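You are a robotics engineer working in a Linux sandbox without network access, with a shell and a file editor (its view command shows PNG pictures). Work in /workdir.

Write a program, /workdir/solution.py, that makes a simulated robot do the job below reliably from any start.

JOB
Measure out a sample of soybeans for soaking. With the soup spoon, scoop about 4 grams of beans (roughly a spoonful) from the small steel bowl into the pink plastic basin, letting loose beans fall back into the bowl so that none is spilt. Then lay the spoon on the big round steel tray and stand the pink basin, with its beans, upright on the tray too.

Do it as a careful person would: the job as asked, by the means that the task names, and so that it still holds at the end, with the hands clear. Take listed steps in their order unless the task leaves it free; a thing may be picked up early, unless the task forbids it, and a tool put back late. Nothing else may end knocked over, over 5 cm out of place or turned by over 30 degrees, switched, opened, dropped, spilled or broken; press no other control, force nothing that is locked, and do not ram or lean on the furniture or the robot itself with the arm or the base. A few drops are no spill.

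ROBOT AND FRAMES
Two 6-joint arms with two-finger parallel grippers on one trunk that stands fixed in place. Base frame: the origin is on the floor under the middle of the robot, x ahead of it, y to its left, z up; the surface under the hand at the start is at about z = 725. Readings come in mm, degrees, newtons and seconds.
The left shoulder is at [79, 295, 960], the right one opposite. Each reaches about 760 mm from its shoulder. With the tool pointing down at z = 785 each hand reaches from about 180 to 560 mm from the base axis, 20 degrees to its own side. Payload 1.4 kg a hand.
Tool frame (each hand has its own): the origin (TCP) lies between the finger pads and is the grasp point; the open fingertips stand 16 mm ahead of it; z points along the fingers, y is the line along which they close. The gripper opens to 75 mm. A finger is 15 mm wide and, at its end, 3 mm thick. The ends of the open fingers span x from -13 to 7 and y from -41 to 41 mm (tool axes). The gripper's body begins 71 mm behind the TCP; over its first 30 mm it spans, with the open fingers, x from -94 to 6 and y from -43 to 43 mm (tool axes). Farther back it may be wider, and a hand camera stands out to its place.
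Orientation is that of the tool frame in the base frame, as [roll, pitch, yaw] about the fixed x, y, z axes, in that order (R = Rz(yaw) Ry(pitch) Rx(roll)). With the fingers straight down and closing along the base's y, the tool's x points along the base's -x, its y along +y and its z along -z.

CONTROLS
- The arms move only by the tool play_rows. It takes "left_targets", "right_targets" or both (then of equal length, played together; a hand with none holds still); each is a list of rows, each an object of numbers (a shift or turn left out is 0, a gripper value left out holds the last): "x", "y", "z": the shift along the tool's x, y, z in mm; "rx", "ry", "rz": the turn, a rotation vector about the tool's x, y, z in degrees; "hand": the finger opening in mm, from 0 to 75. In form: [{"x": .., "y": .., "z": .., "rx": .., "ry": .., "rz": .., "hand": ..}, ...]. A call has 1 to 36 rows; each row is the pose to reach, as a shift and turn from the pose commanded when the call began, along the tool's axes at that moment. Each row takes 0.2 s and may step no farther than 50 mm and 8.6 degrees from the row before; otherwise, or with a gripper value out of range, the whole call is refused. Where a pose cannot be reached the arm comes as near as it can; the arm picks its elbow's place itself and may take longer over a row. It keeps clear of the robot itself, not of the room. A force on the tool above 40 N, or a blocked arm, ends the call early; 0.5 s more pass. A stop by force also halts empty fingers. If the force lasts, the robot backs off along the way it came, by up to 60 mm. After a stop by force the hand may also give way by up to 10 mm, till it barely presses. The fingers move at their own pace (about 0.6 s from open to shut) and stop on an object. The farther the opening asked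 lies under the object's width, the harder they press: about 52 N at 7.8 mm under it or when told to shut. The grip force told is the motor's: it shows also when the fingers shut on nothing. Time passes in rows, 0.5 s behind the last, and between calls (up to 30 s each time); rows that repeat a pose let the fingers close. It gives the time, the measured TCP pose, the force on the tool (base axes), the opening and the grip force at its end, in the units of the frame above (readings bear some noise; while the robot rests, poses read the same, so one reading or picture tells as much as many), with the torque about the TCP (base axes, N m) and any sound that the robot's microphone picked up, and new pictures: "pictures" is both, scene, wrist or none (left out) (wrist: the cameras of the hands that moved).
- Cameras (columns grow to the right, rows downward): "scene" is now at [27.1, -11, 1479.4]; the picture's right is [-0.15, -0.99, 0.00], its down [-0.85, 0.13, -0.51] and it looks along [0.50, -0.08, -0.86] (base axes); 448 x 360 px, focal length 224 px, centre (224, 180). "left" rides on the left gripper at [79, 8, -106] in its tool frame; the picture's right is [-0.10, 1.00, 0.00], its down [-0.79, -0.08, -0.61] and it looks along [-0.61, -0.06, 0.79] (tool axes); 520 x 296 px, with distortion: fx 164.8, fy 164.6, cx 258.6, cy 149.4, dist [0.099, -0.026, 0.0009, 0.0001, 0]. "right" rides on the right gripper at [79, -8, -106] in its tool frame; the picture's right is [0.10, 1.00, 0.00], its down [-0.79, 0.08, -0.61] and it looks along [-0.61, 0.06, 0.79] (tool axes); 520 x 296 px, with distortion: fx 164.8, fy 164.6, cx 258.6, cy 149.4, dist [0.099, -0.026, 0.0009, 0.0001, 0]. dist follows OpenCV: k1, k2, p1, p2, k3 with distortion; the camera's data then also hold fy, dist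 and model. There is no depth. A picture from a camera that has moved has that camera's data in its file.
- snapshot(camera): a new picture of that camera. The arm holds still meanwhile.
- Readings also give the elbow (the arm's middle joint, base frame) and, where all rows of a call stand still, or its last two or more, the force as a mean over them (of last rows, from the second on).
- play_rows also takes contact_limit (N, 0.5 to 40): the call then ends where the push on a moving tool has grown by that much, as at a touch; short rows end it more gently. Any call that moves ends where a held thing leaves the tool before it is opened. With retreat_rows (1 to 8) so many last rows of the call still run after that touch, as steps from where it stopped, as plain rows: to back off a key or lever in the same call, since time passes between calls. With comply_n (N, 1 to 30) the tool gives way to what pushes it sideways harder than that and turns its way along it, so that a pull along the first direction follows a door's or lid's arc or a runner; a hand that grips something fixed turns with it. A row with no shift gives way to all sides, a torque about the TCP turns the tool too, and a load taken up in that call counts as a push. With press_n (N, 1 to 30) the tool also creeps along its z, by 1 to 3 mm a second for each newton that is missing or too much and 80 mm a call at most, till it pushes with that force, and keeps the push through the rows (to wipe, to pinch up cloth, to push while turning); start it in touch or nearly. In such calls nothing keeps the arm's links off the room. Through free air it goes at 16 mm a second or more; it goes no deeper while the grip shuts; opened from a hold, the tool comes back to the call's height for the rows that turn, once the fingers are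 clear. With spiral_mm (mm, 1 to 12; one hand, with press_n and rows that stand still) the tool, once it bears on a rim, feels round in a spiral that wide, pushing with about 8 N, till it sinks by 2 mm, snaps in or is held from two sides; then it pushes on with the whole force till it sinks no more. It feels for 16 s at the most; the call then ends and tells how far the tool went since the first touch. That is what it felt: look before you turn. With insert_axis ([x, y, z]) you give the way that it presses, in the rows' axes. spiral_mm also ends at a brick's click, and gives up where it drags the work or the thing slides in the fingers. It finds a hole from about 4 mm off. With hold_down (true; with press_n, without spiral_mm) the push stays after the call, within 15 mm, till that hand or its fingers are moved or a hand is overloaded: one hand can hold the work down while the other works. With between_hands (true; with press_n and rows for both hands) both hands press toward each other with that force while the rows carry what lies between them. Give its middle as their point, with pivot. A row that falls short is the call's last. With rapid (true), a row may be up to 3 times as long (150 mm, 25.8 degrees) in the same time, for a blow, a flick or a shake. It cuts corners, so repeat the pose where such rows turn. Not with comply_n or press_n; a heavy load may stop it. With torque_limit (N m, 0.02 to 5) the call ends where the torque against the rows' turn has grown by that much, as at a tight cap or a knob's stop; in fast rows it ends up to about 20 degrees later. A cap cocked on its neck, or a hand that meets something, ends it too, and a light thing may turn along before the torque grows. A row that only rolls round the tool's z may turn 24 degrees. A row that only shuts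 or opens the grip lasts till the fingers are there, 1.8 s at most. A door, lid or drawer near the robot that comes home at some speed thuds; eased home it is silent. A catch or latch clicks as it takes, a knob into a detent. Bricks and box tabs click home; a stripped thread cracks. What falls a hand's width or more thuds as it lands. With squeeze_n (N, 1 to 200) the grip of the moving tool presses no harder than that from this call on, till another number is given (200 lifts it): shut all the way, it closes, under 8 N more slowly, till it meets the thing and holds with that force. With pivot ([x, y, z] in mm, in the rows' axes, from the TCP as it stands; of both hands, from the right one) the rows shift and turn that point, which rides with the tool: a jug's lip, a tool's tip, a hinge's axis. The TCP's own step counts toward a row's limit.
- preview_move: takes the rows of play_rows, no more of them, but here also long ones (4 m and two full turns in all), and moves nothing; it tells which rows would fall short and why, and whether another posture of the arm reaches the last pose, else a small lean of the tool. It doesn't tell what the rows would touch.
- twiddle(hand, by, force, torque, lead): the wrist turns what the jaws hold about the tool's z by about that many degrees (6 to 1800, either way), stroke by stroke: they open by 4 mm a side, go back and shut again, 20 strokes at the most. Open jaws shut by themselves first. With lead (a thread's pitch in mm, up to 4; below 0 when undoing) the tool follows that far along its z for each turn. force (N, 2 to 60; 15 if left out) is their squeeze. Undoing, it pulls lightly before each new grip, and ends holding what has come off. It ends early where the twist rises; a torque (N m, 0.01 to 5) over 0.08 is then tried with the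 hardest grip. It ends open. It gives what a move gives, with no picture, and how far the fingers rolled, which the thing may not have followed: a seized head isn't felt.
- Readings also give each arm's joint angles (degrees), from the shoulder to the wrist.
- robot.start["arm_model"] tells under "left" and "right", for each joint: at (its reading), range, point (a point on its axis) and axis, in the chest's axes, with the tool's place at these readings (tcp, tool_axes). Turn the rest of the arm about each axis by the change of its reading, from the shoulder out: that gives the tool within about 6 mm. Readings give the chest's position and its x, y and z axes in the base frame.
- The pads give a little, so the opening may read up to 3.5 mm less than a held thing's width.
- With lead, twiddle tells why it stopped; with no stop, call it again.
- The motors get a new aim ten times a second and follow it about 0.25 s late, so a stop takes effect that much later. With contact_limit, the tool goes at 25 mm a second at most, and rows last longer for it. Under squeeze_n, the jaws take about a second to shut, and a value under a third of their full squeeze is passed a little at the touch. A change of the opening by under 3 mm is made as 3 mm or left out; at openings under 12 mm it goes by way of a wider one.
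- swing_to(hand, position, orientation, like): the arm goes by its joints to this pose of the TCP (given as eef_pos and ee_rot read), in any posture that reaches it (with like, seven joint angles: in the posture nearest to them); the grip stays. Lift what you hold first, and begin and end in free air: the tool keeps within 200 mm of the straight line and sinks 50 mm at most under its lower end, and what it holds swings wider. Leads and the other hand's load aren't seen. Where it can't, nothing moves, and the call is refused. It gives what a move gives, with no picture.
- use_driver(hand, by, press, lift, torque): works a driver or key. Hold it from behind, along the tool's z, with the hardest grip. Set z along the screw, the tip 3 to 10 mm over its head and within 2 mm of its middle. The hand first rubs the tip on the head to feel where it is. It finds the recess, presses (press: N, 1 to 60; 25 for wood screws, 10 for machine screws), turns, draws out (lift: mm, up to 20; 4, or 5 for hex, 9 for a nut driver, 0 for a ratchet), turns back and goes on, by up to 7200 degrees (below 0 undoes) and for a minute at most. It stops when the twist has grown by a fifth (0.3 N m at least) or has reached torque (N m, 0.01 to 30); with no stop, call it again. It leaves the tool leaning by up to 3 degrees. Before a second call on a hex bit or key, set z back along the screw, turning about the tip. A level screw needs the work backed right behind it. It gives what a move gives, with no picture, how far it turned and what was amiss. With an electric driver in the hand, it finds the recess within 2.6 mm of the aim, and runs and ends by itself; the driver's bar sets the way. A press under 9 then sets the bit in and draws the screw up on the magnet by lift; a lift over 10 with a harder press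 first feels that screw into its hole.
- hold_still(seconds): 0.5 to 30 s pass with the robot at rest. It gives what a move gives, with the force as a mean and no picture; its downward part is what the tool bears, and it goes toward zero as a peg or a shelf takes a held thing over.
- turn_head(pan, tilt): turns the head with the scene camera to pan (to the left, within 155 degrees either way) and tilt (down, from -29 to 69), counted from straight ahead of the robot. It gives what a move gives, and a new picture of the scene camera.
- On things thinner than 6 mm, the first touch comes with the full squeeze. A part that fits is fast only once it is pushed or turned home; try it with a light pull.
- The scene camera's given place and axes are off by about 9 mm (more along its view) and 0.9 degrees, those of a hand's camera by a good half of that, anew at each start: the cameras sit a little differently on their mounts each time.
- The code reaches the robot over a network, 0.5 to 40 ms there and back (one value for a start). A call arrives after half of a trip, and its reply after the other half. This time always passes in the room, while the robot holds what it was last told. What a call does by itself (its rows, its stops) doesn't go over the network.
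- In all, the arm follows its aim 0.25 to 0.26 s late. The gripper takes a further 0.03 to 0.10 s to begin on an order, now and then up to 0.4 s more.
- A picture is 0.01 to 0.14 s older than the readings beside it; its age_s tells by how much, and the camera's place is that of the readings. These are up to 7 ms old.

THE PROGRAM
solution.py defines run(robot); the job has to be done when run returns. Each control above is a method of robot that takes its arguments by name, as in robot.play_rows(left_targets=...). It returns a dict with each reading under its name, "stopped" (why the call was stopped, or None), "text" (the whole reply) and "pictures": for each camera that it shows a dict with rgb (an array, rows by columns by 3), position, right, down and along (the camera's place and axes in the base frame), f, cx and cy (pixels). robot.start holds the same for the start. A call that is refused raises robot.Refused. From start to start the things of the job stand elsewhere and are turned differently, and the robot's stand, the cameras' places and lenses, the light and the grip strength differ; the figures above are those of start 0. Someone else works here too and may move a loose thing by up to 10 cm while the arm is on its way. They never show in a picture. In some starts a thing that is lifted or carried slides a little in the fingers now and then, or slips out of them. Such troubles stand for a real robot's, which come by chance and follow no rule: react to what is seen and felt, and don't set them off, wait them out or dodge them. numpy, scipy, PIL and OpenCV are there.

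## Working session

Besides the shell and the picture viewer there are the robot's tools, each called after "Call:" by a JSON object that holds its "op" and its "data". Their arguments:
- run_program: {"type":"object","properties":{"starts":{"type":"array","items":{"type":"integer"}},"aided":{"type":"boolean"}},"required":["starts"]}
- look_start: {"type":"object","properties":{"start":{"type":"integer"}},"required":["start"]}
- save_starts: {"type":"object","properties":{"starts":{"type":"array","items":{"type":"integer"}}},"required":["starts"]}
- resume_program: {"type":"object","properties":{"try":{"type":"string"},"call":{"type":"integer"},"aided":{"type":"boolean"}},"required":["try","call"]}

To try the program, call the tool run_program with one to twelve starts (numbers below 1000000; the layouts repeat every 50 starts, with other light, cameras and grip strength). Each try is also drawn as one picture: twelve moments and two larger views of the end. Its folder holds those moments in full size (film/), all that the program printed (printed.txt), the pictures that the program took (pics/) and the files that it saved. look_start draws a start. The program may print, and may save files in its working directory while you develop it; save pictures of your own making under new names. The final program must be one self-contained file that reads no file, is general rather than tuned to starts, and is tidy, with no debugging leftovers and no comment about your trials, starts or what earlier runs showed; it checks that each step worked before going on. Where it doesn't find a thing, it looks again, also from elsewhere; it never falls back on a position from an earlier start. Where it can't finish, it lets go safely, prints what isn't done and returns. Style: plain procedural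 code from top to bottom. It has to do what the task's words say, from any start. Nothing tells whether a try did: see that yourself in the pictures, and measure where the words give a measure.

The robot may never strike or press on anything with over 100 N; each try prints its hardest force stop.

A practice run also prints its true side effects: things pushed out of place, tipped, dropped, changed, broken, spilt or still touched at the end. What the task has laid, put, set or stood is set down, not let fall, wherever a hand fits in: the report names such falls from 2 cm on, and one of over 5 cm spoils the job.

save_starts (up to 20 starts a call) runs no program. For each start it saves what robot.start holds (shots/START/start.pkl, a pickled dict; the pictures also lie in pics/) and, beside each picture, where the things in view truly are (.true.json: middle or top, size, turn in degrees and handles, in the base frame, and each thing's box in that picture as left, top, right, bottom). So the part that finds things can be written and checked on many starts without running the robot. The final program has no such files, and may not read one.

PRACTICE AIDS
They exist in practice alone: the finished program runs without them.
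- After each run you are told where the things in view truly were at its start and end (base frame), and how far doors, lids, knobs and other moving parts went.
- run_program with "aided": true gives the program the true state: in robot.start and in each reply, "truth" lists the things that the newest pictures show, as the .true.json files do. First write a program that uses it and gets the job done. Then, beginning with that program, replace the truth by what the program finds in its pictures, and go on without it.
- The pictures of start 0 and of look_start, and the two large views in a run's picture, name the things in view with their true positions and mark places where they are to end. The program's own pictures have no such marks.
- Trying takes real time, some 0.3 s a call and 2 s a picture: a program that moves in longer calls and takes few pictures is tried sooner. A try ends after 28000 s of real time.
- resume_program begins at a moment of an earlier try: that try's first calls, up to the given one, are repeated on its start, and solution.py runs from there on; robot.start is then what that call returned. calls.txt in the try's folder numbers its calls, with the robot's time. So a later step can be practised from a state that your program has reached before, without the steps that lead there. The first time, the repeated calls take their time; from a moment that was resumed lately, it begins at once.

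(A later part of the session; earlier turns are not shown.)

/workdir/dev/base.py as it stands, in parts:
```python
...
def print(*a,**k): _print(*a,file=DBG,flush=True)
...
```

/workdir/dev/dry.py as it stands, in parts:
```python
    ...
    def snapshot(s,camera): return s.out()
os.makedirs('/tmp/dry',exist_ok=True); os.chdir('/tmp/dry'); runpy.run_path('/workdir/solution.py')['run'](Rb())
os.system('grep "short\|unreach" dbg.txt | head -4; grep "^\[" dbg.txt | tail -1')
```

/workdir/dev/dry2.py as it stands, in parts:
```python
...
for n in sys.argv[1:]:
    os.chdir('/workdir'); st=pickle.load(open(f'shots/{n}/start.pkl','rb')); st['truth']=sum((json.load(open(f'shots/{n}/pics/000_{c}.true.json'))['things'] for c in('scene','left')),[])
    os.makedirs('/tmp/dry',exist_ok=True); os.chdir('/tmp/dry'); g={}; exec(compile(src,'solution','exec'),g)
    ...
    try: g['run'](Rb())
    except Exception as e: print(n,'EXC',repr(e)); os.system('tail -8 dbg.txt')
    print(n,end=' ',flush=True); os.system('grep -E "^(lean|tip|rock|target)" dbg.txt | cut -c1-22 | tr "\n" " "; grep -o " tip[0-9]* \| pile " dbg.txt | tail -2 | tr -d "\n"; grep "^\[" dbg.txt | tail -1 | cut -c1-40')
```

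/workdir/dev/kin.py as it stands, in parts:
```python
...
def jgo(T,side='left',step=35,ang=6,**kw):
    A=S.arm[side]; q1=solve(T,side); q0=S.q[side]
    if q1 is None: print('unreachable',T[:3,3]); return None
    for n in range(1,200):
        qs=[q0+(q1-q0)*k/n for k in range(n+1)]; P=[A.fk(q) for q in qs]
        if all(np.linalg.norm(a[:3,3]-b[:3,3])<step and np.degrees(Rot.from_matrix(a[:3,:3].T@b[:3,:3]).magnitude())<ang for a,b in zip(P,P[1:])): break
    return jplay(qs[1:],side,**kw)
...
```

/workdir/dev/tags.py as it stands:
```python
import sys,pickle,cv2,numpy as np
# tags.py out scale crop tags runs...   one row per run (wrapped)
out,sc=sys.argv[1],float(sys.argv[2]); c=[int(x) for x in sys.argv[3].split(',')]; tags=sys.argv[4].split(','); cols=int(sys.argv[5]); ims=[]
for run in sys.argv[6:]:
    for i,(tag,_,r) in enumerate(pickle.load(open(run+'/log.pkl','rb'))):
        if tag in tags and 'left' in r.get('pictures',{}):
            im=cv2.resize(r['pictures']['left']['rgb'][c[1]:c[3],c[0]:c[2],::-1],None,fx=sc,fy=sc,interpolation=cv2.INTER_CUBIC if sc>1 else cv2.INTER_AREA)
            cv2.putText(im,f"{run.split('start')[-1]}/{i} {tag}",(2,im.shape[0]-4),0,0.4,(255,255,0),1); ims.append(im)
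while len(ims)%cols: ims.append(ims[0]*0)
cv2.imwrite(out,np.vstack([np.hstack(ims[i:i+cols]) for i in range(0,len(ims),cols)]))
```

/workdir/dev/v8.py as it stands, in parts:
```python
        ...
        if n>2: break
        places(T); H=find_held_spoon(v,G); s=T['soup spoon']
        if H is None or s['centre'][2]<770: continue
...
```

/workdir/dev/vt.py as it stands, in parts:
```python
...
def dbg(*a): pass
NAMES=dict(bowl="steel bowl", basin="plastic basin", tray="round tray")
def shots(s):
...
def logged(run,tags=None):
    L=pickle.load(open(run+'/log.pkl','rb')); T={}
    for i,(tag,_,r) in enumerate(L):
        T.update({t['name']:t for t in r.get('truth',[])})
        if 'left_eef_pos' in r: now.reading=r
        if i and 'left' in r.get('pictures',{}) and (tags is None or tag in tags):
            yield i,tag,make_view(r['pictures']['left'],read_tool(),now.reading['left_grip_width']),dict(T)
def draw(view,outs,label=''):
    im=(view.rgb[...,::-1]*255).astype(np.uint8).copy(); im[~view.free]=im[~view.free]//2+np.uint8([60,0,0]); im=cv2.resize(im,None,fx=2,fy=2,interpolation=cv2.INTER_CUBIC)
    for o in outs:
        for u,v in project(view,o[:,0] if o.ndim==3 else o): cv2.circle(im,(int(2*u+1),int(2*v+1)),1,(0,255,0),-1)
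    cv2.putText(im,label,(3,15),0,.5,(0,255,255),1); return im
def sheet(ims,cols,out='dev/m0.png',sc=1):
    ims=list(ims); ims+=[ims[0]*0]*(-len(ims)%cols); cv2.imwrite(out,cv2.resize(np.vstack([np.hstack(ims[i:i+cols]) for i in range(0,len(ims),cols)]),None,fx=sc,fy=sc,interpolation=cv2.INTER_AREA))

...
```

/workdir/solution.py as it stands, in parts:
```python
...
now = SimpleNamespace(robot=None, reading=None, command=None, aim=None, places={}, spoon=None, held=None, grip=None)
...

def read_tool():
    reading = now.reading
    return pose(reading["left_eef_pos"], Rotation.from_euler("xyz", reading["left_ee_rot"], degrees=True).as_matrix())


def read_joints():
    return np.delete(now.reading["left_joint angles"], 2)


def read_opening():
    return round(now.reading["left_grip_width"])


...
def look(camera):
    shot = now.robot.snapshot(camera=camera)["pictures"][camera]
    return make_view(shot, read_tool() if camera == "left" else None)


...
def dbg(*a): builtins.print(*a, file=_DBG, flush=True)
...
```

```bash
            raise Interrupted(f"the {now.held} is not seen in the hand")
        now.grip = grip
        parts = [skin("basin")]
        if now.held == "spoon":
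            parts = [dish_ring(3), [(x, y, 12) for x in (20, -67) for y in (-9, 9)]]
        for part in parts:
            view.free &= ~shape_mask(view, apply(view.tool @ np.linalg.inv(grip), part), 1)
    for name, known in list(now.places.items()):
        if name != now.held and flat_distance(known, view.position) < 160 + RADII[name][0]:
            centre = find_round(view, name, known)
            if centre is not None:
                now.places[name] = centre
                found.append(name)
    return view, found


EOF
cat > src/main.py <<'EOF'
# ---------------------------------------------------------------- finding the things

def park():
    """Takes both arms out of the head camera's way."""
    for hand, tool in (("right", pose([230, -450, 1000], downward(150))),
                       ("left", pose([250, 480, 960], downward(215, 10)))):
        now.reading = now.robot.swing_to(
            hand=hand, position=tool[:3, 3].tolist(),
            orientation=Rotation.from_matrix(tool[:3, :3]).as_euler("xyz", degrees=True).tolist())
    now.command = now.aim = tool


def survey():
    """Finds the things that are not in the hand: with the head camera, turned if need be, then with the hand's."""
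    tag("survey")
    missing = [name for name in ("tray", "bowl", "basin", "spoon") if name != now.held]
    travel(pose([250, 480, 960], downward(215, 10)))
    for head, spot in ((None, None), ((15, 58), None), ((-15, 66), None),
                       (None, (400, 280)), (None, (400, 60)), (None, (330, -130))):
        if head:
            now.robot.turn_head(pan=head[0], tilt=head[1])
        if spot:
            travel(pose([*spot, 900], downward(outward(np.array([*spot, 0])) + 110, 15)))
        view = look("left" if spot else "scene")
        for name in list(missing):
            place = find_spoon(view) if name == "spoon" else find_round(view, name)
            if place is not None:
                missing.remove(name)
                if name == "spoon":
                    now.spoon = place
                else:
                    now.places[name] = place
        if not missing:
            return
    raise Failed("cannot find the " + " and the ".join(missing))


def approach(name, go):
    """Calls go(), which takes the hand to a round thing, till the thing is seen where it was expected."""
    for _ in range(4):
        expected = now.places[name]
        go()
        tag("at " + name)
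        view, found = inspect()
        if name not in found:
            raise Interrupted(f"the {name} is not seen")
        if flat_distance(now.places[name], expected) < 35:
            return view
    raise Interrupted(f"the {name} does not stay in place")


# ---------------------------------------------------------------- the spoon

def handle_grip(along, side, tilt):
    """The tool's pose on the spoon's handle, with the fingertips down on the ground."""
    rotation = downward(side, tilt)
    return pose([along, 0, -(hand_points(11) @ rotation.T)[:, 2].min()], rotation)


def grasp_room(spoon, grip):
    return room([raised(spoon @ grip, height) for height in (-10, 30, 80)], 34, ["table"])


def scooping_grip():
    return handle_grip(-25, 0, 30)


def choose_grip(spoon):
    """The scooping grip where there is room for it, else the grip with the most room."""
    if grasp_room(spoon, scooping_grip()) > 12:
        return scooping_grip()
    grips = [handle_grip(along, side, tilt) for tilt in (0, 10, -10, 20, -20) for along in (-10, -30) for side in (0, 180)]
    turned = [spoon @ upright([0, 0], turn, 0) for turn in (-4, 4)]
    rooms = [min(30, *(grasp_room(place, grip) for place in turned)) for grip in grips]
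    if max(rooms) < 0:
        raise Failed("there is no room to take the spoon")
    return grips[np.argmax(rooms)]


def sight_spoon():
    """Looks for the lying spoon around its last known place."""
    spoon = find_spoon(inspect()[0], now.spoon[:3, 3])
    if spoon is None:
        raise Interrupted("the spoon is not seen")
    now.spoon = spoon


def pick_spoon():
    """One try at picking the spoon up. It leaves the hand empty if the spoon lies otherwise than thought."""
    grip = choose_grip(now.spoon)
    dbg("GRIP", grip[:3, 3], bearing(grip[:3, 0]), grasp_room(now.spoon, grip))
    tag("hover")
    travel(raised(now.spoon @ grip, 80), opening=34)
    for tolerance in (40, 12):
        expected = now.spoon
        sight_spoon()
        if (flat_distance(now.spoon[:3, 3], expected[:3, 3]) > tolerance or turn_between(now.spoon, expected) > 15
                or grasp_room(now.spoon, grip) < min(grasp_room(expected, grip), 10) - 6):
            rise(now.spoon[2, 3] + grip[2, 3] + 80 - now.aim[2, 3])
            return
        tag("near")
        glide([raised(now.spoon @ grip, 20)])
    tag("grasp")
    touch_down(now.spoon @ grip)
    if not 7 < set_fingers(0) < 15:
        set_fingers(34)
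        rise(90)
        return
    now.held, now.grip = "spoon", grip
    rise(90)
    tag("lifted")
    inspect()


def put_spoon(spot):
    """Lays the spoon down at a pose under the hand, lets go and sees that it lies there."""
    tag("lay")
    glide([raised(spot @ now.grip, 60), raised(spot @ now.grip, 16)])
    touch_down(spot @ now.grip)
    let_go(30)
    now.spoon = spot
    rise(90)
    tag("left")
    sight_spoon()


def turning_spot():
    """A free place among the things where the held spoon can be laid down and then taken with the scooping grip."""
    here = now.aim @ np.linalg.inv(now.grip)
    nearest = now.places["tray"][0] - 150
    leftmost = max(now.places["basin"][1] + 80, here[1, 3] + 40)
    spots = [upright((x, y), heading) for x in range(240, 620, 25) for y in range(0, 440, 25)
             for heading in range(0, 360, 15)]
    spots.sort(key=lambda spot: flat_distance(spot[:3, 3], here[:3, 3]) + 0.3 * turn_between(spot, here))
    shape, scooping = skin("spoon"), scooping_grip()
    for margin in (30, 16):
        for spot in spots:
            points = apply(spot, shape)
            if (points[:, 0].min() > nearest and points[:, 1].max() < leftmost
                    and clearance(points, ["table"]) > margin and grasp_room(spot, now.grip) > margin - 6
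                    and all(grasp_room(spot @ upright([0, 0], turn, 0), scooping) > margin for turn in (-12, 12))):
                return spot
    raise Failed("there is no free place to turn the spoon")


def take_spoon():
    """Gets the spoon into the scooping grip, laying it down and taking it anew where it cannot be taken so."""
    for _ in range(14):
        if not now.held:
            pick_spoon()
        elif turn_between(now.grip, scooping_grip()) < 18 and -52 < now.grip[0, 3] < -8:
            return
        else:
            spot = turning_spot()
            dbg("SPOT", spot[:3, 3], bearing(spot[:3, 0]))
            travel(raised(spot @ now.grip, 80))
            put_spoon(spot)
    raise Failed("the spoon cannot be taken for scooping")


# ---------------------------------------------------------------- the beans

def spoon_over(centre, turn, lean, ahead, height, pitch):
    """The tool's pose with the spoon's tip ahead of and above centre, its heading turned from straight outward."""
    heading = outward(centre) + turn
    rotation = rz(heading) @ rx(lean) @ ry(pitch)
    return pose(centre + [0, 0, height] + ahead * toward(heading) - rotation @ TIP, rotation) @ now.grip


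def scooping_stroke():
    """Tool poses from above the bowl down through the beans and up again, leant as little as the reach allows."""
    stroke = [(35, 85, 15), (-22, 45, 55), (-10, 25, 55), (16, 23, 46), (29, 27, 33), (31, 44, 25), (24, 58, 22)]
    centre = now.places["bowl"]
    for lean in range(0, -45, -5):
        for turn in range(64, 150, 3):
            if all(room([spoon_over(centre + shift * toward(outward(centre)), turn + spare, lean, *step)
                         for step in stroke], 11, ["bowl"]) > 10 for shift, spare in ((10, -3), (10, 3), (-10, -3))):
                dbg("STROKE", turn, lean)
                return [spoon_over(centre, turn, lean, *step) for step in stroke]
    raise Failed("the bowl is out of reach")


def tipping_way(name):
    """The smoothest way to tip the spoon over the middle of the bowl or the basin, as steeply as the arm can.

    Gives rows of pitch, turn, lean and the six joint angles. The first row is above the rim, the others within it.
    """
    routes, costs = [[]], np.zeros(1)
    for pitch in [20, *range(30, 121, 10)]:
        rows = []
        for turn in range(60, 181, 5):
            for lean in range(0, -45, -10):
                tool = spoon_over(now.places[name], turn, lean, 0, HEIGHT[name] + (35 if pitch == 20 else -5), pitch)
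                if room([tool], 11) > 9:
                    rows.append([pitch, turn, lean, *joints_for(tool)])
        longer = []
        for row in np.array(rows):
            steps = np.array([np.sum((route[-1] - row)[3:] ** 2) if route else 0 for route in routes])
            best = np.argmin(costs + steps)
            if steps[best] < 40 ** 2:
                longer.append((costs[best] + steps[best] + (4 if pitch == 20 else 1) * row[2] ** 2, routes[best] + [row]))
        if not longer:
            break
        costs, routes = np.array([cost for cost, _ in longer]), [route for _, route in longer]
    way = np.array(routes[np.argmin(costs)])
    dbg("WAY", name, way[:, :3].astype(int).tolist() if len(way) else None)
    if len(way) < 6:
        raise Failed(f"the spoon cannot be tipped over the {name}")
    return way


def tip(way, pitch):
    """Tips the spoon along a tipping way to a pitch, waits for the beans to fall and comes back above the rim."""
    last = np.array([np.interp(pitch, way[:, 0], column) for column in way.T])
    stops = [row[3:] for row in way if row[0] < last[0]] + [last[3:]]
    follow(joint_way([read_joints()] + stops, 25, 5.5) + stops[-1:] * 2)
    tag(f"tip{int(last[0])}"); look("left")
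    follow(joint_way(stops[::-1]))
    return last[0]


def carry_to(tool):
    """Moves the spoon gently, without tipping it."""
    glide([tool], step=16, turn=4)


def over_rim(name):
    carry_to(tool_at(tipping_way(name)[0, 3:]))


def scoop(shed):
    """Takes a spoonful and tips it to the pitch shed, and sideways as for the carry, so that loose beans fall back."""
    approach("bowl", lambda: travel(scooping_stroke()[0]))
    stroke = scooping_stroke()
    tag("scoop")
    glide(stroke[1:2])
    glide(stroke[2:], step=7, turn=3.5)
    way = tipping_way("bowl")
    _, turn, lean = tipping_way("basin")[0, :3]
    glide([tool_at(way[1, 3:])], step=12)
    sideways = spoon_over(now.places["bowl"], way[1, 1], min(lean, way[0, 2]) - 10, 0, HEIGHT["bowl"], 35)
    if room([sideways], 11) > 5:
        glide([sideways])
    tip(way[1:], shed)
    follow(joint_way([way[1, 3:], way[0, 3:]], 15))


def counting_pose(side_first):
    """A tool pose beside the basin from which the hand's camera sees all its floor past the spoon."""
    centre = now.places["basin"]
    here = outward(centre)
    options = []
    for turn in range(50, 181, 5):
        for lean in (0, -10, -20):
            for side in (-1, 1):
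                rotation = rz(here + turn) @ rx(lean) @ ry(20)
                spoon = pose(centre - rotation @ [45, 100 * side, -80], rotation)
                tool = spoon @ now.grip
                slant = flat_distance(apply(tool, [79, 8, -106]), centre)
                if slant < 150 and room([tool], 11) > 12 and clearance(apply(spoon, skin("spoon"))) > 12:
                    options.append((turn_between(tool, now.aim) - lean + max(0, slant - 115) + 100 * (side != side_first), tool))
    if not options:
        raise Failed("the basin's floor cannot be seen")
    return min(options, key=lambda option: option[0])[1]


def count_beans():
    """The number of beans in the basin."""
    for side in (-1, -1, 1):
        cover = bean_cover(approach("basin", lambda: carry_to(counting_pose(side))))
        dbg("COVER", cover)
        if cover is not None:
            return cover / BEAN_AREA
    raise Interrupted("the basin's floor is hidden")


def measure_out():
    """Spoons beans into the basin, tipping a little farther each time, till the count is right."""
    take_spoon()
    travel(counting_pose(-1))
    count = count_beans()
    for _ in range(6):
        if count > BEANS_WANTED - 1.3:
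            break
        take_spoon()
        pitch = 60
        scoop(pitch)
        while count <= BEANS_WANTED - 1.3:
            approach("basin", lambda: over_rim("basin"))
            way = tipping_way("basin")
            pitch = tip(way, pitch + max(8, 4.5 * (BEANS_WANTED - count)))
            count = count_beans()
            dbg("COUNT", pitch, count)
            if pitch >= way[-1, 0]:
                break
        approach("bowl", lambda: over_rim("bowl"))
    tip(tipping_way("bowl"), 120)
    if abs(count - BEANS_WANTED) > 2.5:
        print(f"Not done as asked: the basin holds about {count / 2:.1f} g of beans.")


# ---------------------------------------------------------------- the tray

def basin_spot(spoon):
    """The best place on the tray for the basin beside a spoon at this pose, and the room that it has there."""
    tray = now.places["tray"]
    spots = tray + np.concatenate([ring(radius, 0, 18) for radius in (0, 20, 40, 60, 75)])
    off_centre = flat_distance(spots, tray)
    gaps = flat_distance(spots[:, None], apply(spoon, skin("spoon"))).min(1) - BASIN_FLOOR - 10
    rooms = np.minimum.reduce([gaps, 100 - off_centre, 680 - flat_distance(spots, SHOULDER)])
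    best = np.argmax(np.minimum(rooms, 35) - 0.05 * off_centre)
    return spots[best], rooms[best]


def spoon_spot():
    """A pose for the held spoon on the tray, with the most room for the hand, the spoon and the basin."""
    tray, best, best_room = now.places["tray"], None, -10
    for lean in (0, -10):
        for centre in tray + np.concatenate([ring(radius, 0, 18) for radius in (50, 70, 90)]):
            for turn in range(60, 301, 12):
                spot = pose([*centre[:2], TRAY_FLOOR], rz(outward(centre) + turn) @ rx(lean))
                least = min(25 + lean, grasp_room(spot, now.grip) + 10)
                if least > best_room:
                    least = min(least, clearance(apply(spot, skin("spoon")), ["table"]), basin_spot(spot)[1])
                if least > best_room:
                    best, best_room = spot, least
    dbg("TRAYSPOT", None if best is None else np.r_[best[:3, 3] - tray, bearing(best[:3, 0])], best_room)
    if best is None:
        raise Failed("the tray is out of reach")
    return best


def spoon_on_tray():
    return not now.held and flat_distance(apply(now.spoon, skin("spoon")), now.places["tray"]).max() < 165


def lay_spoon():
    """Lays the spoon on the tray."""
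    for _ in range(8):
        if spoon_on_tray():
            return
        if now.held:
            approach("tray", lambda: travel(raised(spoon_spot() @ now.grip, 80)))
            put_spoon(spoon_spot())
        else:
            pick_spoon()
    raise Failed("the spoon does not stay on the tray")


def wall_grip(side, tilt):
    """The tool's pose astride the basin's wall where it crosses the basin's x axis."""
    depth = 12
    return pose([BASIN_FLOOR + 1 + (HEIGHT["basin"] - depth) * np.tan(np.radians(BASIN_SLOPE)), 0, HEIGHT["basin"] - depth],
                downward(90 * side, tilt, -side * BASIN_SLOPE))


def along_fingers(tool, distance):
    return tool @ pose([0, 0, distance], np.eye(3))


def basin_route(start, grip):
    """Poses of the basin from start to above the tray: low around the bowl where there is a way, else over it."""
    goal = basin_spot(now.spoon)[0]
    first, last = outward(start[:3, 3]), outward(goal)
    near, far = flat_distance(start[:3, 3], SHOULDER), flat_distance(goal, SHOULDER)
    for height in (42, 95):
        for swerve in sorted(range(-260, 261, 20), key=abs):
            route = []
            for part in np.linspace(0, 1, 25):
                angle = first + part * (last - first)
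                distance = near + part * (far - near) + swerve * min(1, 5 * part, 5 - 5 * part)
                route.append(upright(SHOULDER + distance * toward(angle), bearing(start[:3, 0]) + angle - first, TABLE + height))
            tools = [place @ grip for place in route]
            if (clearance([apply(place, skin("basin")) for place in route[2:]], ["table", "tray", "basin"]) > 22
                    and room(tools + [raised(tools[-1], -height - 8)], 20, ["table", "tray", "basin"]) > 12):
                return route
    return None


def plan_basin():
    """The basin's pose with its x axis toward the place to pinch, and the grip, for which there is room all the way."""
    centre = now.places["basin"]
    options = [(turn, side, tilt) for turn in range(-90, 91, 15) for side in (1, -1) for tilt in (0, 15, -15)]
    for margin in (20, 6):
        for turn, side, tilt in sorted(options, key=lambda option: abs(option[0]) + 3 * abs(option[2])):
            start, grip = upright(centre, outward(centre) + 180 + turn, centre[2]), wall_grip(side, tilt)
            tools = [along_fingers(start @ grip, distance) for distance in (8, -45, -80)]
            if room(tools, 44, ["table", "basin"]) > margin and basin_route(start, grip):
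                dbg("PINCH", turn, side, tilt, margin)
                return start, grip
    raise Failed("there is no room to take the basin")


def pick_basin():
    """One try at lifting the basin by its wall. It leaves the hand empty if the basin is not where it was thought."""
    approach("basin", lambda: travel(along_fingers(np.matmul(*plan_basin()), -80), opening=44))
    start, grip = plan_basin()
    travel(along_fingers(start @ grip, -80))
    tag("near basin")
    glide([along_fingers(start @ grip, -42)])
    if "basin" not in inspect()[1] or flat_distance(now.places["basin"], start[:3, 3]) > 12:
        glide([along_fingers(now.aim, -38)])
        return
    start[:3, 3] = now.places["basin"]
    tag("pinch")
    glide([along_fingers(start @ grip, -35), start @ grip], step=10)
    set_fingers(0)
    now.held, now.grip = "basin", grip
    glide([raised(now.aim, 42)], step=8)
    tag("basin lifted")
    inspect()


def put_basin(centre, z):
    """Stands the held basin down at a place under the hand and draws the fingers out."""
    spot = upright(centre, bearing((now.aim @ np.linalg.inv(now.grip))[:3, 0]), z)
    tag("stand")
    glide([raised(spot @ now.grip, 35), raised(spot @ now.grip, 14)], step=10)
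    touch_down(spot @ now.grip)
    let_go(34)
    now.places["basin"] = spot[:3, 3]
    glide([along_fingers(now.aim, -45), along_fingers(now.aim, -85)], step=12)


def basin_on_tray():
    return now.held != "basin" and flat_distance(now.places["basin"], now.places["tray"]) < 105


def stand_basin():
    """Carries the basin to the tray and stands it beside the spoon."""
    for _ in range(8):
        if basin_on_tray():
            return
        if now.held:
            route = basin_route(now.aim @ np.linalg.inv(now.grip), now.grip)
            if route is None:
                raise Failed("there is no way to the tray for the basin")
            dbg("ROUTE", [p[:3, 3].round().tolist() for p in route[::6]])
            tag("carry")
            glide([place @ now.grip for place in route], step=22)
            tag("over tray")
            spoon = find_spoon(inspect()[0], now.spoon[:3, 3])
            now.spoon = now.spoon if spoon is None else spoon
            put_basin(basin_spot(now.spoon)[0], TRAY_FLOOR)
            tag("stood")
            inspect()
        else:
            pick_basin()
    raise Failed("the basin does not stay on the tray")


def check_tray():
    """Takes the hand away and sees that the spoon and the basin are on the tray."""
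    survey()
    if not (spoon_on_tray() and basin_on_tray()):
        lay_spoon()
        stand_basin()
        raise Interrupted("a thing was off the tray")


# ---------------------------------------------------------------- the job

def recover(reason):
    """Gets the hand clear after an interruption, finds out what it still holds and looks for the rest."""
    dbg("RECOVER", reason)
    tag("recover")
    if now.held and ("left the tool" in reason or (now.held == "spoon" and read_opening() < 7)):
        let_go(34)
    if now.held == "basin" and find_grip(look("left")) is None:
        let_go(34)
    if now.held != "basin":
        rise(TABLE + 130 - now.aim[2, 3] if now.aim[2, 3] < TABLE + 130 else 30)
        survey()


def give_up():
    """Sets down what the hand holds and takes the hand away."""
    try:
        if now.held == "spoon":
            spot = turning_spot()
            travel(raised(spot @ now.grip, 80))
            put_spoon(spot)
        elif now.held == "basin":
            put_basin((now.aim @ np.linalg.inv(now.grip))[:3, 3], TABLE)
        rise(60)
    except (Failed, Interrupted, now.robot.Refused) as reason:
        print(f"While letting go: {reason}.")


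def run(robot):
    now.robot, now.reading = robot, robot.start
    steps = [("finding the things", survey), ("measuring out the beans", measure_out),
             ("laying the spoon on the tray", lay_spoon), ("standing the basin on the tray", stand_basin),
             ("checking the tray", check_tray)]
    trouble, interruptions = None, 0
    try:
        park()
        while steps:
            try:
                if trouble:
                    recover(trouble)
                    trouble = None
                steps[0][1]()
                steps.pop(0)
            except (Interrupted, robot.Refused) as reason:
                trouble, interruptions = str(reason), interruptions + 1
                if interruptions > 12:
                    raise Failed(trouble)
    except (Failed, robot.Refused) as reason:
        give_up()
        print(f"Not done: {', '.join(what for what, _ in steps)} ({reason}).")
        return
    print("Done: the beans are in the basin, and the spoon and the basin are on the tray.")
EOF
cat > dev/build.sh <<'EOF'
cd /workdir; cat src/core.py src/vision.py src/main.py $1 src/devtail.py > solution.py
EOF
sh dev/build.sh; python3 -c "import solution" && rm -f dbg.txt; wc solution.py
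```

```text
 1073  5953 47240 solution.py
```

```bash
cd /workdir && cat > dev/dry3.py <<'EOF'
# kinematic dry run with stubbed vision
import sys,pickle,json,os,time,numpy as np
from types import SimpleNamespace as NS
from scipy.spatial.transform import Rotation as Rot
src=open('/workdir/solution.py').read()
NAMES=dict(bowl="steel bowl", basin="plastic basin", tray="round tray")
starts=[int(a) for a in sys.argv[1:] if a.isdigit()] or range(50)
if 'even' in sys.argv: starts=range(0,50,2)
if 'odd' in sys.argv: starts=range(1,50,2)
JIT='jit' in sys.argv
for n in starts:
    os.chdir('/workdir'); st=pickle.load(open(f'shots/{n}/start.pkl','rb')); T={t['name']:t for c in('scene','left','right') for t in json.load(open(f'shots/{n}/pics/000_{c}.true.json'))['things']}
    os.makedirs(f'/tmp/dry{n}',exist_ok=True); os.chdir(f'/tmp/dry{n}'); g={}; exec(compile(src,'solution','exec'),g); now=g['now']; rng=np.random.default_rng(n+int(time.time()) if JIT else n)
    W={k:g['upright'](T[v]['centre'],0) for k,v in NAMES.items()}; W['spoon']=g['upright'](T['soup spoon']['centre'],T['soup spoon']['yaw']-90)
    S=NS(held=None,G=None,worst=(999,''),cover=0,t=0)
    class Rb:
        start=st; T=np.eye(4); Refused=KeyError; w=75
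        def out(s):
            A=s.T.copy(); lo=g['apply'](A,g['hand_points'](11))[:,2].min()
            if S.held: lo=min(lo,g['apply'](A@np.linalg.inv(S.G),g['skin'](S.held))[:,2].min())
            if lo<725: A[2,3]+=725-lo
            if S.held: W[S.held]=A@np.linalg.inv(S.G)
            r=dict(st); r['left_eef_pos']=A[:3,3].round(1); r['left_ee_rot']=Rot.from_matrix(A[:3,:3]).as_euler('xyz',degrees=True); q=g['joints_for'](A)
            if q is None:
                lo_,hi_=g['LOWEST'].copy(),g['HIGHEST'].copy(); g['LOWEST']-=3; g['HIGHEST']+=3; q=g['joints_for'](A); g['LOWEST'][:]=lo_; g['HIGHEST'][:]=hi_
            if q is not None: s.q=q
            else: print('  unreachable',g['_TAG'])
            r['left_joint angles']=np.insert(s.q,2,0); r['time_s']=round(S.t,1); r['left_grip_width']=s.w; s.A=A; r['pictures']={}; return r
        def swing_to(s,hand,position,orientation,like=None):
            if hand=='left': s.T=g['pose'](position,Rot.from_euler('xyz',orientation,degrees=True).as_matrix()); return s.out()
            return st
        def play_rows(s,left_targets=None,**k):
            S.t+=.5+.2*len(left_targets); T0=s.T; tag=g['_TAG'][0]
            for r in left_targets:
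                s.T=T0@g['pose']([r['x'],r['y'],r['z']],Rot.from_rotvec([r['rx'],r['ry'],r['rz']],degrees=True).as_matrix())
                P=g['apply'](s.T,g['hand_points'](int(s.w)))
                ign=['table']+(['basin'] if tag in('pinch','near basin','stand','basin lifted') else [])
                c=g['clearance'](P,ign)
                if S.held=='basin': c=min(c,g['clearance'](g['apply'](s.T@np.linalg.inv(S.G),g['skin']('basin')),ign+['tray']))
                S.worst=min(S.worst,(round(c),tag))
            if 'hand' in r:
                if r['hand']==0:
                    S.held='spoon' if np.linalg.norm(s.T[:3,3]-W['spoon'][:3,3])<60 else 'basin'; s.out.__func__; S.G=None; h=S.held; S.held=None; s.out(); S.held=h; S.G=np.linalg.inv(W[h])@s.A; s.w=11 if h=='spoon' else 2
                else:
                    if S.held: W[S.held]=g['upright'](W[S.held][:3,3],g['bearing'](W[S.held][:3,0]))
                    S.held=None; s.w=r['hand']
            return s.out()
    def look(c):
        S.t+=.5
        if g['_TAG'][0].startswith('tip') : S.cover+=55*1.6
        return NS(position=g['apply'](g['read_tool'](),[79,8,-106]),tool=g['read_tool'](),free=np.zeros(1,bool))
    noise=lambda s: np.r_[rng.normal(size=2)*s,0]*JIT
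    g.update(look=look,shape_mask=lambda *a:np.zeros(1,bool),find_round=lambda v,k,near=None:np.r_[W[k][:2,3],725.]+noise(12 if near is None else 4),
      find_spoon=lambda v,near=None:g['upright'](W['spoon'][:3,3]+noise(12 if near is None else 3),g['bearing'](W['spoon'][:3,0])+noise(2)[0]),find_grip=lambda v:now.grip,bean_cover=lambda v:S.cover)
    out=[]; g['print']=lambda *a:out.append(' '.join(map(str,a))[:110]); t0=time.time()
    try: g['run'](Rb())
    except Exception as e: out.append('EXC '+repr(e)); os.system('tail -8 dbg.txt')
    d=open('dbg.txt').read().split('\n'); last=lambda k:([l for l in d if l.startswith(k)] or [''])[-1][len(k):]
    way=lambda k:(lambda w:(w[0],w[-1]))(eval(last('WAY '+k) or '[0]'))
    print(n,f"{S.t:.0f}s cpu{time.time()-t0:.0f}",S.worst,'relay',sum(l.startswith('SPOT') for l in d),'st',last('STROKE'),way('bowl'),way('basin'),'tray',last('TRAYSPOT').split(']')[-1][:4],'pinch',last('PINCH'),'h',last('ROUTE')[-8:-2],[l for l in d if l.startswith('RECOVER')][:2],[o for o in out if not o.startswith('Done')],flush=True)
EOF
python3 -W ignore dev/dry3.py 0 1 2 2>&1 | cut -c1-250
```

```text
0 171s cpu6 (9, 'scoop') relay 1 st  67 0 ([20, 75, 0], [110, 115, 0]) ([20, 70, 0], [120, 135, 0]) tray  25 pinch  h  [] ['Not done: standing the basin on the tray, checking the tray (there is no room to take the basin).']
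1 151s cpu9 (9, 'scoop') relay 1 st  67 0 ([20, 85, -10], [110, 150, 0]) ([20, 75, 0], [110, 115, 0]) tray  25 pinch  h  [] ['Not done: standing the basin on the tray, checking the tray (there is no room to take the basin).']
2 182s cpu9 (-3, 'stand') relay 1 st  67 0 ([20, 85, -10], [110, 140, 0]) ([20, 75, 0], [110, 120, 0]) tray  25 pinch  -30 -1 15 20 h  820.0 [] []
```

```bash
cd /workdir && sed -i 's/downward(90 \* side, tilt, -side \* BASIN_SLOPE)/downward(90 * side, tilt, side * BASIN_SLOPE)/' src/main.py && sh dev/build.sh && (python3 -W ignore dev/dry3.py even > /tmp/e.txt 2>&1 & python3 -W ignore dev/dry3.py odd > /tmp/o.txt 2>&1; wait; cat /tmp/e.txt /tmp/o.txt | sort -n | tr -d "[](),'" | cut -c1-200)
```

```text
0 205s cpu5 9 scoop relay 1 st  67 0 20 75 0 110 115 0 20 70 0 120 135 0 tray  25 pinch  0 1 0 20 h  767.0  
1 189s cpu5 9 scoop relay 1 st  67 0 20 85 -10 110 150 0 20 75 0 110 115 0 tray  25 pinch  0 1 0 20 h  820.0  
2 186s cpu5 7 stand relay 1 st  67 0 20 85 -10 110 140 0 20 75 0 110 120 0 tray  25 pinch  0 1 0 20 h  767.0  
3 186s cpu5 9 scoop relay 0 st  79 0 20 85 -10 120 140 0 20 65 0 120 140 0 tray  15. pinch  0 1 0 20 h  767.0  
4 174s cpu5 7 stand relay 1 st  67 0 20 75 0 110 120 0 20 75 0 110 110 0 tray  25 pinch  -15 -1 0 20 h  767.0  
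5 182s cpu5 7 hover relay 1 st  67 0 20 85 0 110 130 -10 20 75 0 110 115 0 tray  25 pinch  -15 -1 0 20 h  767.0  
6 203s cpu5 4 lay relay 1 st  70 -10 20 80 -10 120 135 0 20 85 -10 120 135 0 tray  8.7 pinch  0 1 0 20 h  767.0  
7 200s cpu4 9 scoop relay 1 st  76 0 20 85 -10 120 140 0 20 60 -10 120 130 0 tray  25 pinch  0 1 0 20 h  767.0  
8 206s cpu5 4 hover relay 1 st  79 0 20 85 -10 120 140 0 20 85 -10 120 135 0 tray  25 pinch  0 1 0 20 h  767.0  
9 190s cpu4 4 lay relay 0 st  79 0 20 85 -10 120 140 0 20 60 -10 120 120 -10 tray  8.7 pinch  0 1 0 20 h  767.0  
10 216s cpu4 4 lay relay 1 st  70 -10 20 80 -10 120 135 0 20 65 -10 120 135 0 tray  8.7 pinch  0 1 0 20 h  767.0  
11 217s cpu5 8 scoop relay 1 st  70 -5 20 70 0 120 140 0 20 65 0 120 135 0 tray  15 pinch  0 1 0 20 h  767.0  
12 183s cpu5 7 stand relay 1 st  67 0 20 75 0 110 115 0 20 75 0 110 115 0 tray  25 pinch  0 1 0 20 h  767.0  
13 200s cpu5 4 at bowl relay 1 st  67 0 20 65 0 110 125 -10 20 85 -10 120 135 0 tray  25 pinch  0 1 0 20 h  767.0  
14 165s cpu5 9 scoop relay 0 st  67 0 20 70 0 110 135 0 20 75 0 110 110 0 tray  22. pinch  0 -1 0 20 h  820.0  
15 207s cpu4 8 scoop relay 1 st  70 -5 20 65 0 120 140 0 20 70 -20 120 135 0 tray  15 pinch  0 1 0 20 h  820.0  
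16 209s cpu5 7 scoop relay 1 st  70 -10 20 80 -10 120 150 0 20 65 0 120 140 0 tray  15 pinch  0 1 0 20 h  767.0  
17 186s cpu5 9 scoop relay 0 st  67 0 20 80 0 110 115 -10 20 85 -10 120 135 0 tray  25 pinch  0 1 0 20 h  767.0  
18 186s cpu5 9 scoop relay 0 st  76 0 20 85 -10 120 140 0 20 80 -10 120 135 0 tray  25 pinch  0 1 0 20 h  767.0  
19 182s cpu4 7 scoop relay 0 st  70 -10 20 80 -10 120 135 0 20 80 -10 120 135 0 tray  15 pinch  0 1 0 20 h  767.0  
20 192s cpu5 9 scoop relay 1 st  67 0 20 85 0 110 120 -10 20 75 0 110 115 0 tray  25 pinch  0 1 0 20 h  767.0  
21 183s cpu5 7 stand relay 1 st  67 0 20 75 0 110 115 0 20 75 0 110 110 0 tray  25 pinch  0 1 0 20 h  767.0  
22 189s cpu4 9 scoop relay 0 st  67 0 20 75 0 110 115 0 20 60 -10 120 120 -10 tray  15 pinch  0 1 0 20 h  767.0  
23 157s cpu5 4 at bowl relay 0 st  67 0 20 85 0 110 120 -10 20 75 0 110 115 0 tray  25 pinch  0 -1 0 20 h  767.0  
24 199s cpu4 8 scoop relay 0 st  70 -5 20 65 0 120 140 0 20 65 -10 120 135 0 tray  15 pinch  0 1 0 20 h  767.0  
25 183s cpu5 9 scoop relay 1 st  67 0 20 90 -10 110 165 0 20 75 0 110 120 0 tray  25 pinch  0 1 0 20 h  820.0  
26 181s cpu5 8 scoop relay 0 st  67 0 20 75 0 110 120 0 20 65 0 120 135 0 tray  15 pinch  0 1 0 20 h  767.0  
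27 154s cpu5 6 stand relay 0 st  67 0 20 70 0 110 115 0 20 80 0 110 110 0 tray  25 pinch  0 -1 0 20 h  767.0  
28 191s cpu5 8 scoop relay 1 st  70 -5 20 85 -10 110 175 0 20 70 0 110 115 0 tray  15. pinch  0 -1 0 20 h  820.0  
29 215s cpu4 4 lay relay 1 st  70 -10 20 80 -10 120 135 0 20 60 -10 120 120 -10 tray  8.7 pinch  0 1 0 20 h  767.0  
30 207s cpu4 4 lay relay 1 st  73 -20 20 65 -10 120 145 0 20 65 -10 120 135 0 tray  8.7 pinch  0 1 0 20 h  767.0  
31 213s cpu5 7 at bowl relay 1 st  67 0 20 80 0 110 115 0 20 65 0 120 135 0 tray  25 pinch  0 1 0 20 h  767.0  
32 201s cpu4 4 grasp relay 1 st  70 -5 20 65 0 120 140 0 20 80 -10 120 125 -10 tray  15 pinch  0 1 0 20 h  767.0  
33 190s cpu4 6 scoop relay 1 st  70 -15 20 70 -10 120 140 0 20 75 0 110 110 0 tray  15 pinch  0 1 0 20 h  767.0  
34 187s cpu5 6 at bowl relay 1 st  67 0 20 85 0 110 130 -10 20 75 0 110 115 0 tray  25 pinch  0 -1 0 20 h  767.0  
35 218s cpu4 8 scoop relay 1 st  70 -5 20 65 0 120 140 0 20 65 -10 120 135 0 tray  15 pinch  0 1 0 20 h  767.0  
36 180s cpu5 1 scoop relay 0 st  67 0 20 80 0 110 125 0 20 65 0 120 135 0 tray  25 pinch  -30 1 0 20 h  767.0  
37 191s cpu4 9 scoop relay 0 st  67 0 20 80 0 110 110 0 20 60 0 120 135 0 tray  25 pinch  0 1 0 20 h  767.0  
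38 182s cpu5 7 stand relay 1 st  67 0 20 70 0 110 135 0 20 75 0 110 110 0 tray  25 pinch  0 1 0 20 h  767.0  
39 193s cpu5 6 hover relay 1 st  67 0 20 85 -10 110 155 0 20 70 0 110 115 0 tray  25 pinch  0 1 0 20 h  767.0  
40 180s cpu5 7 stand relay 0 st  67 0 20 75 0 110 115 0 20 65 0 120 135 0 tray  25 pinch  0 1 0 20 h  767.0  
41 189s cpu5 9 scoop relay 1 st  67 0 20 85 0 110 120 0 20 75 0 110 110 0 tray  25 pinch  0 1 0 20 h  767.0  
42 184s cpu4 9 scoop relay 0 st  67 0 20 80 0 110 110 0 20 65 -10 120 135 0 tray  25 pinch  0 1 0 20 h  767.0  
43 206s cpu5 1 stand relay 1 st  67 0 20 75 0 110 115 0 20 65 0 120 135 0 tray  25 pinch  0 1 0 20 h  767.0  
44 178s cpu5 8 scoop relay 0 st  67 0 20 70 0 110 115 0 20 85 -10 120 135 0 tray  15. pinch  0 1 0 20 h  767.0  
45 211s cpu5 9 scoop relay 1 st  67 0 20 75 0 110 115 0 20 70 0 120 135 0 tray  25 pinch  0 1 0 20 h  767.0  
46 210s cpu4 4 lay relay 1 st  67 0 20 75 0 110 115 0 20 75 -20 120 120 -10 tray  8.7 pinch  0 1 0 20 h  767.0  
47 206s cpu4 6 scoop relay 1 st  70 -15 20 65 -10 120 150 0 20 70 0 120 140 0 tray  15. pinch  0 1 0 20 h  767.0  
48 181s cpu5 8 scoop relay 1 st  70 -5 20 70 0 110 145 0 20 75 0 110 115 0 tray  15. pinch  0 -1 0 20 h  820.0  
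49 200s cpu5 9 scoop relay 1 st  67 0 20 70 0 110 135 0 20 85 -10 120 135 0 tray  25 pinch  0 1 0 20 h  767.0  
```

Call:
{"op": "run_program", "data": {"starts": [0,3,14,15,30,36], "aided": true}}

```text
start 0: the program ran to its end; ended at 90 s after 67 calls; force stops 0; side effects: none; picture: runs/021_start0/film.png
truly, at the start (base frame, mm): soup spoon middle [236.0, 261.0, 731.0], turned 82.0 degrees; steel bowl middle [420.0, 50.0, 755.0], turned 90.0 degrees; plastic basin middle [557.0, 205.0, 751.0], turned 6.0 degrees; round tray middle [360.0, -178.0, 735.0], turned 90.0 degrees
truly, at the end (base frame, mm): soup spoon middle [236.0, 261.0, 731.0], turned 82.0 degrees; steel bowl middle [420.0, 50.0, 755.0], turned 90.0 degrees; plastic basin middle [557.0, 205.0, 751.0], turned 6.0 degrees; round tray middle [360.0, -178.0, 735.0], turned 90.0 degrees; tea cup middle [401.0, -619.0, 781.0], turned 90.0 degrees; tea cup middle [408.0, -695.0, 781.0], turned 90.0 degrees; tea tray middle [515.0, -550.0, 742.0], turned 87.0 degrees; tea cup middle [472.0, -698.0, 781.0], turned 90.0 degrees; teapot lid middle [568.0, -666.0, 888.0], turned -120.0 degrees; teapot middle [569.0, -663.0, 818.0], turned -120.0 degrees
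Not done: measuring out the beans, laying the spoon on the tray, standing the basin on the tray, checking the tray (the spoon is not seen).

start 3: the program ran to its end; ended at 103 s after 60 calls; force stops 0; side effects: none; picture: runs/021_start3/film.png
truly, at the start (base frame, mm): soup spoon middle [304.0, 124.0, 731.0], turned -172.0 degrees; steel bowl middle [500.0, 57.0, 755.0], turned -179.0 degrees; plastic basin middle [578.0, 238.0, 751.0], turned 6.0 degrees; round tray middle [410.0, -228.0, 735.0], turned 90.0 degrees
truly, at the end (base frame, mm): soup spoon middle [434.0, -178.0, 735.0], turned 96.0 degrees; steel bowl middle [500.0, 57.0, 755.0], turned -179.0 degrees; plastic basin middle [578.0, 242.0, 751.0], turned 16.0 degrees; round tray middle [410.0, -228.0, 735.0], turned 90.0 degrees; tea cup middle [451.0, -669.0, 781.0], turned 90.0 degrees; tea cup middle [458.0, -745.0, 781.0], turned 90.0 degrees; tea tray middle [565.0, -600.0, 742.0], turned 87.0 degrees
Not done as asked: the basin holds about 7.8 g of beans.
Not done: standing the basin on the tray, checking the tray (there is no way to the tray for the basin).

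start 14: the program ran to its end; ended at 259 s after 144 calls; force stops 0; side effects: none; picture: runs/021_start14/film.png
truly, at the start (base frame, mm): soup spoon middle [340.0, 294.0, 731.0], turned -21.0 degrees; steel bowl middle [420.0, 0.0, 755.0], turned 90.0 degrees; plastic basin middle [515.0, 163.0, 751.0], turned 167.0 degrees; round tray middle [360.0, -228.0, 735.0], turned 90.0 degrees
truly, at the end (base frame, mm): soup spoon middle [311.0, -235.0, 735.0], turned -35.0 degrees; steel bowl middle [420.0, 0.0, 755.0], turned 90.0 degrees; plastic basin middle [420.0, -233.0, 755.0], turned 122.0 degrees; round tray middle [360.0, -228.0, 735.0], turned 90.0 degrees; tea cup middle [401.0, -669.0, 781.0], turned 90.0 degrees; tea tray middle [515.0, -600.0, 742.0], turned 87.0 degrees; tea cup middle [472.0, -748.0, 781.0], turned 90.0 degrees
Done: the beans are in the basin, and the spoon and the basin are on the tray.

start 15: the program ran to its end; ended at 229 s after 106 calls; force stops 0; side effects: none; picture: runs/021_start15/film.png
truly, at the start (base frame, mm): soup spoon middle [350.0, 280.0, 731.0], turned 125.0 degrees; steel bowl middle [520.0, 50.0, 755.0], turned 90.0 degrees; plastic basin middle [693.0, 205.0, 751.0], turned 59.0 degrees; round tray middle [460.0, -178.0, 735.0], turned 90.0 degrees
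truly, at the end (base frame, mm): soup spoon middle [350.0, 280.0, 731.0], turned 125.0 degrees; steel bowl middle [520.0, 50.0, 755.0], turned 90.0 degrees; plastic basin middle [693.0, 205.0, 751.0], turned 59.0 degrees; round tray middle [460.0, -178.0, 735.0], turned 90.0 degrees; tea cup middle [501.0, -619.0, 781.0], turned 90.0 degrees; tea cup middle [508.0, -695.0, 781.0], turned 90.0 degrees
Not done: measuring out the beans, laying the spoon on the tray, standing the basin on the tray, checking the tray (the spoon is not seen).

start 30: the program ran to its end; ended at 156 s after 93 calls; force stops 0; side effects: none; picture: runs/021_start30/film.png
truly, at the start (base frame, mm): soup spoon middle [386.0, 129.0, 731.0], turned 92.0 degrees; steel bowl middle [614.0, 53.0, 755.0], turned -174.0 degrees; plastic basin middle [649.0, 216.0, 751.0], turned 4.0 degrees; round tray middle [460.0, -228.0, 735.0], turned 90.0 degrees
truly, at the end (base frame, mm): soup spoon middle [357.0, 48.0, 731.0], turned 90.0 degrees; steel bowl middle [614.0, 53.0, 755.0], turned -174.0 degrees; plastic basin middle [649.0, 216.0, 751.0], turned 4.0 degrees; round tray middle [460.0, -228.0, 735.0], turned 90.0 degrees; tea cup middle [501.0, -669.0, 781.0], turned 90.0 degrees
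Not done: measuring out the beans, laying the spoon on the tray, standing the basin on the tray, checking the tray (the spoon is not seen).

start 36: the program ran to its end; ended at 146 s after 81 calls; force stops 0; side effects: none; picture: runs/021_start36/film.png
truly, at the start (base frame, mm): soup spoon middle [292.0, 347.0, 731.0], turned -5.0 degrees; steel bowl middle [342.0, 140.0, 755.0], turned 168.0 degrees; plastic basin middle [573.0, 187.0, 751.0], turned 88.0 degrees; round tray middle [332.0, -142.0, 735.0], turned -179.0 degrees
truly, at the end (base frame, mm): soup spoon middle [384.0, -137.0, 735.0], turned 112.0 degrees; steel bowl middle [342.0, 140.0, 755.0], turned 168.0 degrees; plastic basin middle [573.0, 187.0, 751.0], turned 91.0 degrees; round tray middle [332.0, -141.0, 735.0], turned -179.0 degrees; tea cup middle [402.0, -619.0, 781.0], turned 90.0 degrees; tea tray middle [515.0, -550.0, 742.0], turned 87.0 degrees; tea cup middle [473.0, -698.0, 781.0], turned 90.0 degrees; teapot middle [570.0, -663.0, 818.0], turned -120.0 degrees
Not done: standing the basin on the tray, checking the tray (there is no way to the tray for the basin).
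```

```bash
cd /workdir && for s in 0 15 30; do echo == $s; grep -v want runs/021_start$s/dbg.txt | head -24 | cut -c1-130; done; python3 dev/tags.py dev/m0.png 1 0,0,520,296 hover,near 3 runs/021_start0 runs/021_start15 runs/021_start30; python3 - <<'EOF'
exec(open('/workdir/dev/vt.py').read())
ims=[]
for s in (0,15,30):
    for k,(i,tag,v,T) in enumerate(logged(f'runs/021_start{s}',['hover','near'])):
        if k<2: ims.append(draw(v,[],f'{s} {i} {tag}'))
sheet(ims,3,sc=.5)
EOF
```

```text
== 0
[1] swing_to  t=1.6 p=[362.5, 208.8, 960.9] F=[0.2, 0.0, -0.9] w=75.0
[2] swing_to  t=2.9 p=[252.9, 482.0, 957.4] F=[3.5, 2.9, 0.8] w=75.0
[3] play_rows survey t=3.7 p=[250.0, 479.8, 959.5] F=[2.5, 1.4, 0.1] w=75.0
[4] snapshot survey t=None p=None F=None w=None
   round tray [ 358.1 -187.   725. ] 0.82 0.81 1.00
   round bowl [419.6  46.7 725. ] 0.77 0.78 1.00
   round basin [558.9 205.6 725. ] 0.95 0.88 1.00
   spoon [235.8 259.  725.   -6.5] 0.46
GRIP [-10.    0.   18.5] 180.0 10.063780972265903
[5] play_rows hover t=7.1 p=[224.7, 258.2, 821.2] F=[-0.1, 1.0, 2.5] w=34.3
[6] snapshot hover t=None p=None F=None w=None
   spoon None 0.35
RECOVER the spoon is not seen
[7] play_rows recover t=8.4 p=[226.8, 259.1, 853.8] F=[-1.4, -0.6, -3.9] w=34.3
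[8] play_rows survey t=10.6 p=[249.3, 481.1, 960.9] F=[-3.7, -4.4, -3.3] w=34.3
[9] snapshot survey t=None p=None F=None w=None
   round tray [ 358.2 -187.4  725. ] 0.82 0.81 1.00
   round bowl [419.7  46.8 725. ] 0.77 0.77 1.00
   round basin [559.2 205.6 725. ] 0.95 0.88 1.00
   spoon [235.8 259.  725.   -6.3] 0.46
GRIP [-10.    0.   18.5] 180.0 9.993935100857158
[10] play_rows hover t=13.9 p=[224.0, 259.2, 824.5] F=[0.2, 0.3, 2.1] w=34.3
[11] snapshot hover t=None p=None F=None w=None
   spoon None 0.35
== 15
[1] swing_to  t=1.4 p=[340.8, 202.3, 933.8] F=[0.6, 0.5, 0.5] w=75.0
[2] swing_to  t=2.8 p=[249.7, 480.6, 959.1] F=[-0.7, -1.2, -1.0] w=75.0
[3] play_rows survey t=3.6 p=[249.9, 479.9, 960.0] F=[-5.5, -4.7, -2.3] w=75.0
[4] snapshot survey t=None p=None F=None w=None
   round tray [ 437.8 -165.2  725. ] 0.62 0.64 1.00
   round bowl [508.9  53.2 725. ] 0.69 0.72 1.00
   round basin [675.4 204.8 725. ] 0.93 0.88 1.00
   spoon [343.7 280.1 725.   35.8] 0.60
GRIP [-25.    0.   18.9] 0.0 16.56312491593087
[5] play_rows hover t=10.7 p=[321.4, 265.7, 823.3] F=[3.3, -2.4, -2.3] w=34.4
[6] snapshot hover t=None p=None F=None w=None
   spoon [355.  283.6 732.8  34.5] 0.68
[7] play_rows hover t=11.8 p=[322.5, 265.7, 822.7] F=[-1.5, 3.5, 1.3] w=34.4
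GRIP [-10.   0.  16.] 180.0 80.40589449008553
[8] play_rows hover t=17.9 p=[347.8, 278.3, 821.2] F=[1.8, -0.5, -0.3] w=34.4
[9] snapshot hover t=None p=None F=None w=None
   spoon None 0.35
RECOVER the spoon is not seen
[10] play_rows recover t=19.2 p=[346.8, 277.3, 856.1] F=[-1.0, 0.6, -2.8] w=34.4
[11] play_rows survey t=21.1 p=[249.9, 481.1, 962.1] F=[3.2, 2.4, -0.9] w=34.4
[12] snapshot survey t=None p=None F=None w=None
   round tray [ 437.8 -176.5  725. ] 0.62 0.64 1.00
   round bowl [509.3  53.  725. ] 0.69 0.72 1.00
   round basin [675.4 204.8 725. ] 0.93 0.88 1.00
== 30
[1] swing_to  t=1.6 p=[358.0, 166.5, 933.2] F=[0.3, -0.4, 0.5] w=75.1
[2] swing_to  t=3.1 p=[250.8, 481.8, 958.1] F=[3.9, 2.7, 0.1] w=75.1
[3] play_rows survey t=3.8 p=[249.7, 480.5, 959.4] F=[2.5, 1.1, -0.3] w=75.1
[4] snapshot survey t=None p=None F=None w=None
   round tray [ 476.4 -230.5  725. ] 0.70 0.74 1.00
   round bowl [634.9  50.5 725. ] 0.53 0.58 1.00
   round basin [662.5 213.6 725. ] 0.89 0.85 1.00
   spoon [407.  128.6 725.    4.7] 0.50
GRIP [-10.   0.  16.] 180.0 74.94564544790575
[5] play_rows hover t=8.2 p=[397.5, 124.8, 822.5] F=[0.1, 0.1, 0.3] w=34.0
[6] snapshot hover t=None p=None F=None w=None
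   spoon [386.2 132.  726.1   4.8] 0.40
[7] play_rows near t=9.9 p=[376.1, 130.7, 757.7] F=[1.4, -0.6, 1.1] w=34.0
[8] snapshot near t=None p=None F=None w=None
   spoon None 0.35
RECOVER the spoon is not seen
[9] play_rows recover t=11.8 p=[377.6, 132.2, 855.0] F=[-0.9, -0.3, -3.2] w=34.0
[10] play_rows survey t=14.8 p=[247.6, 478.5, 959.5] F=[2.0, 1.1, -1.3] w=34.0
[11] snapshot survey t=None p=None F=None w=None
   round tray [ 476.5 -230.2  725. ] 0.69 0.73 1.00
   round bowl [635.3  50.6 725. ] 0.52 0.58 1.00
   round basin [662.4 213.8 725. ] 0.89 0.85 1.00
   spoon [378.1  47.8 725.    2.1] 0.54
GRIP [-10.   0.  16.] 180.0 72.81011136905305Traceback (most recent call last):
  File "<stdin>", line 4, in <module>
  File "<string>", line 18, in logged
TypeError: make_view() takes from 1 to 2 positional arguments but 3 were given
```

View /workdir/dev/m0.png

```text
read_image /workdir/dev/m0.png failed: ret.returncode=1, ret.stderr=b'convert: the picture is 1560x6512 pixels; each side may be at most 4096\n'
```

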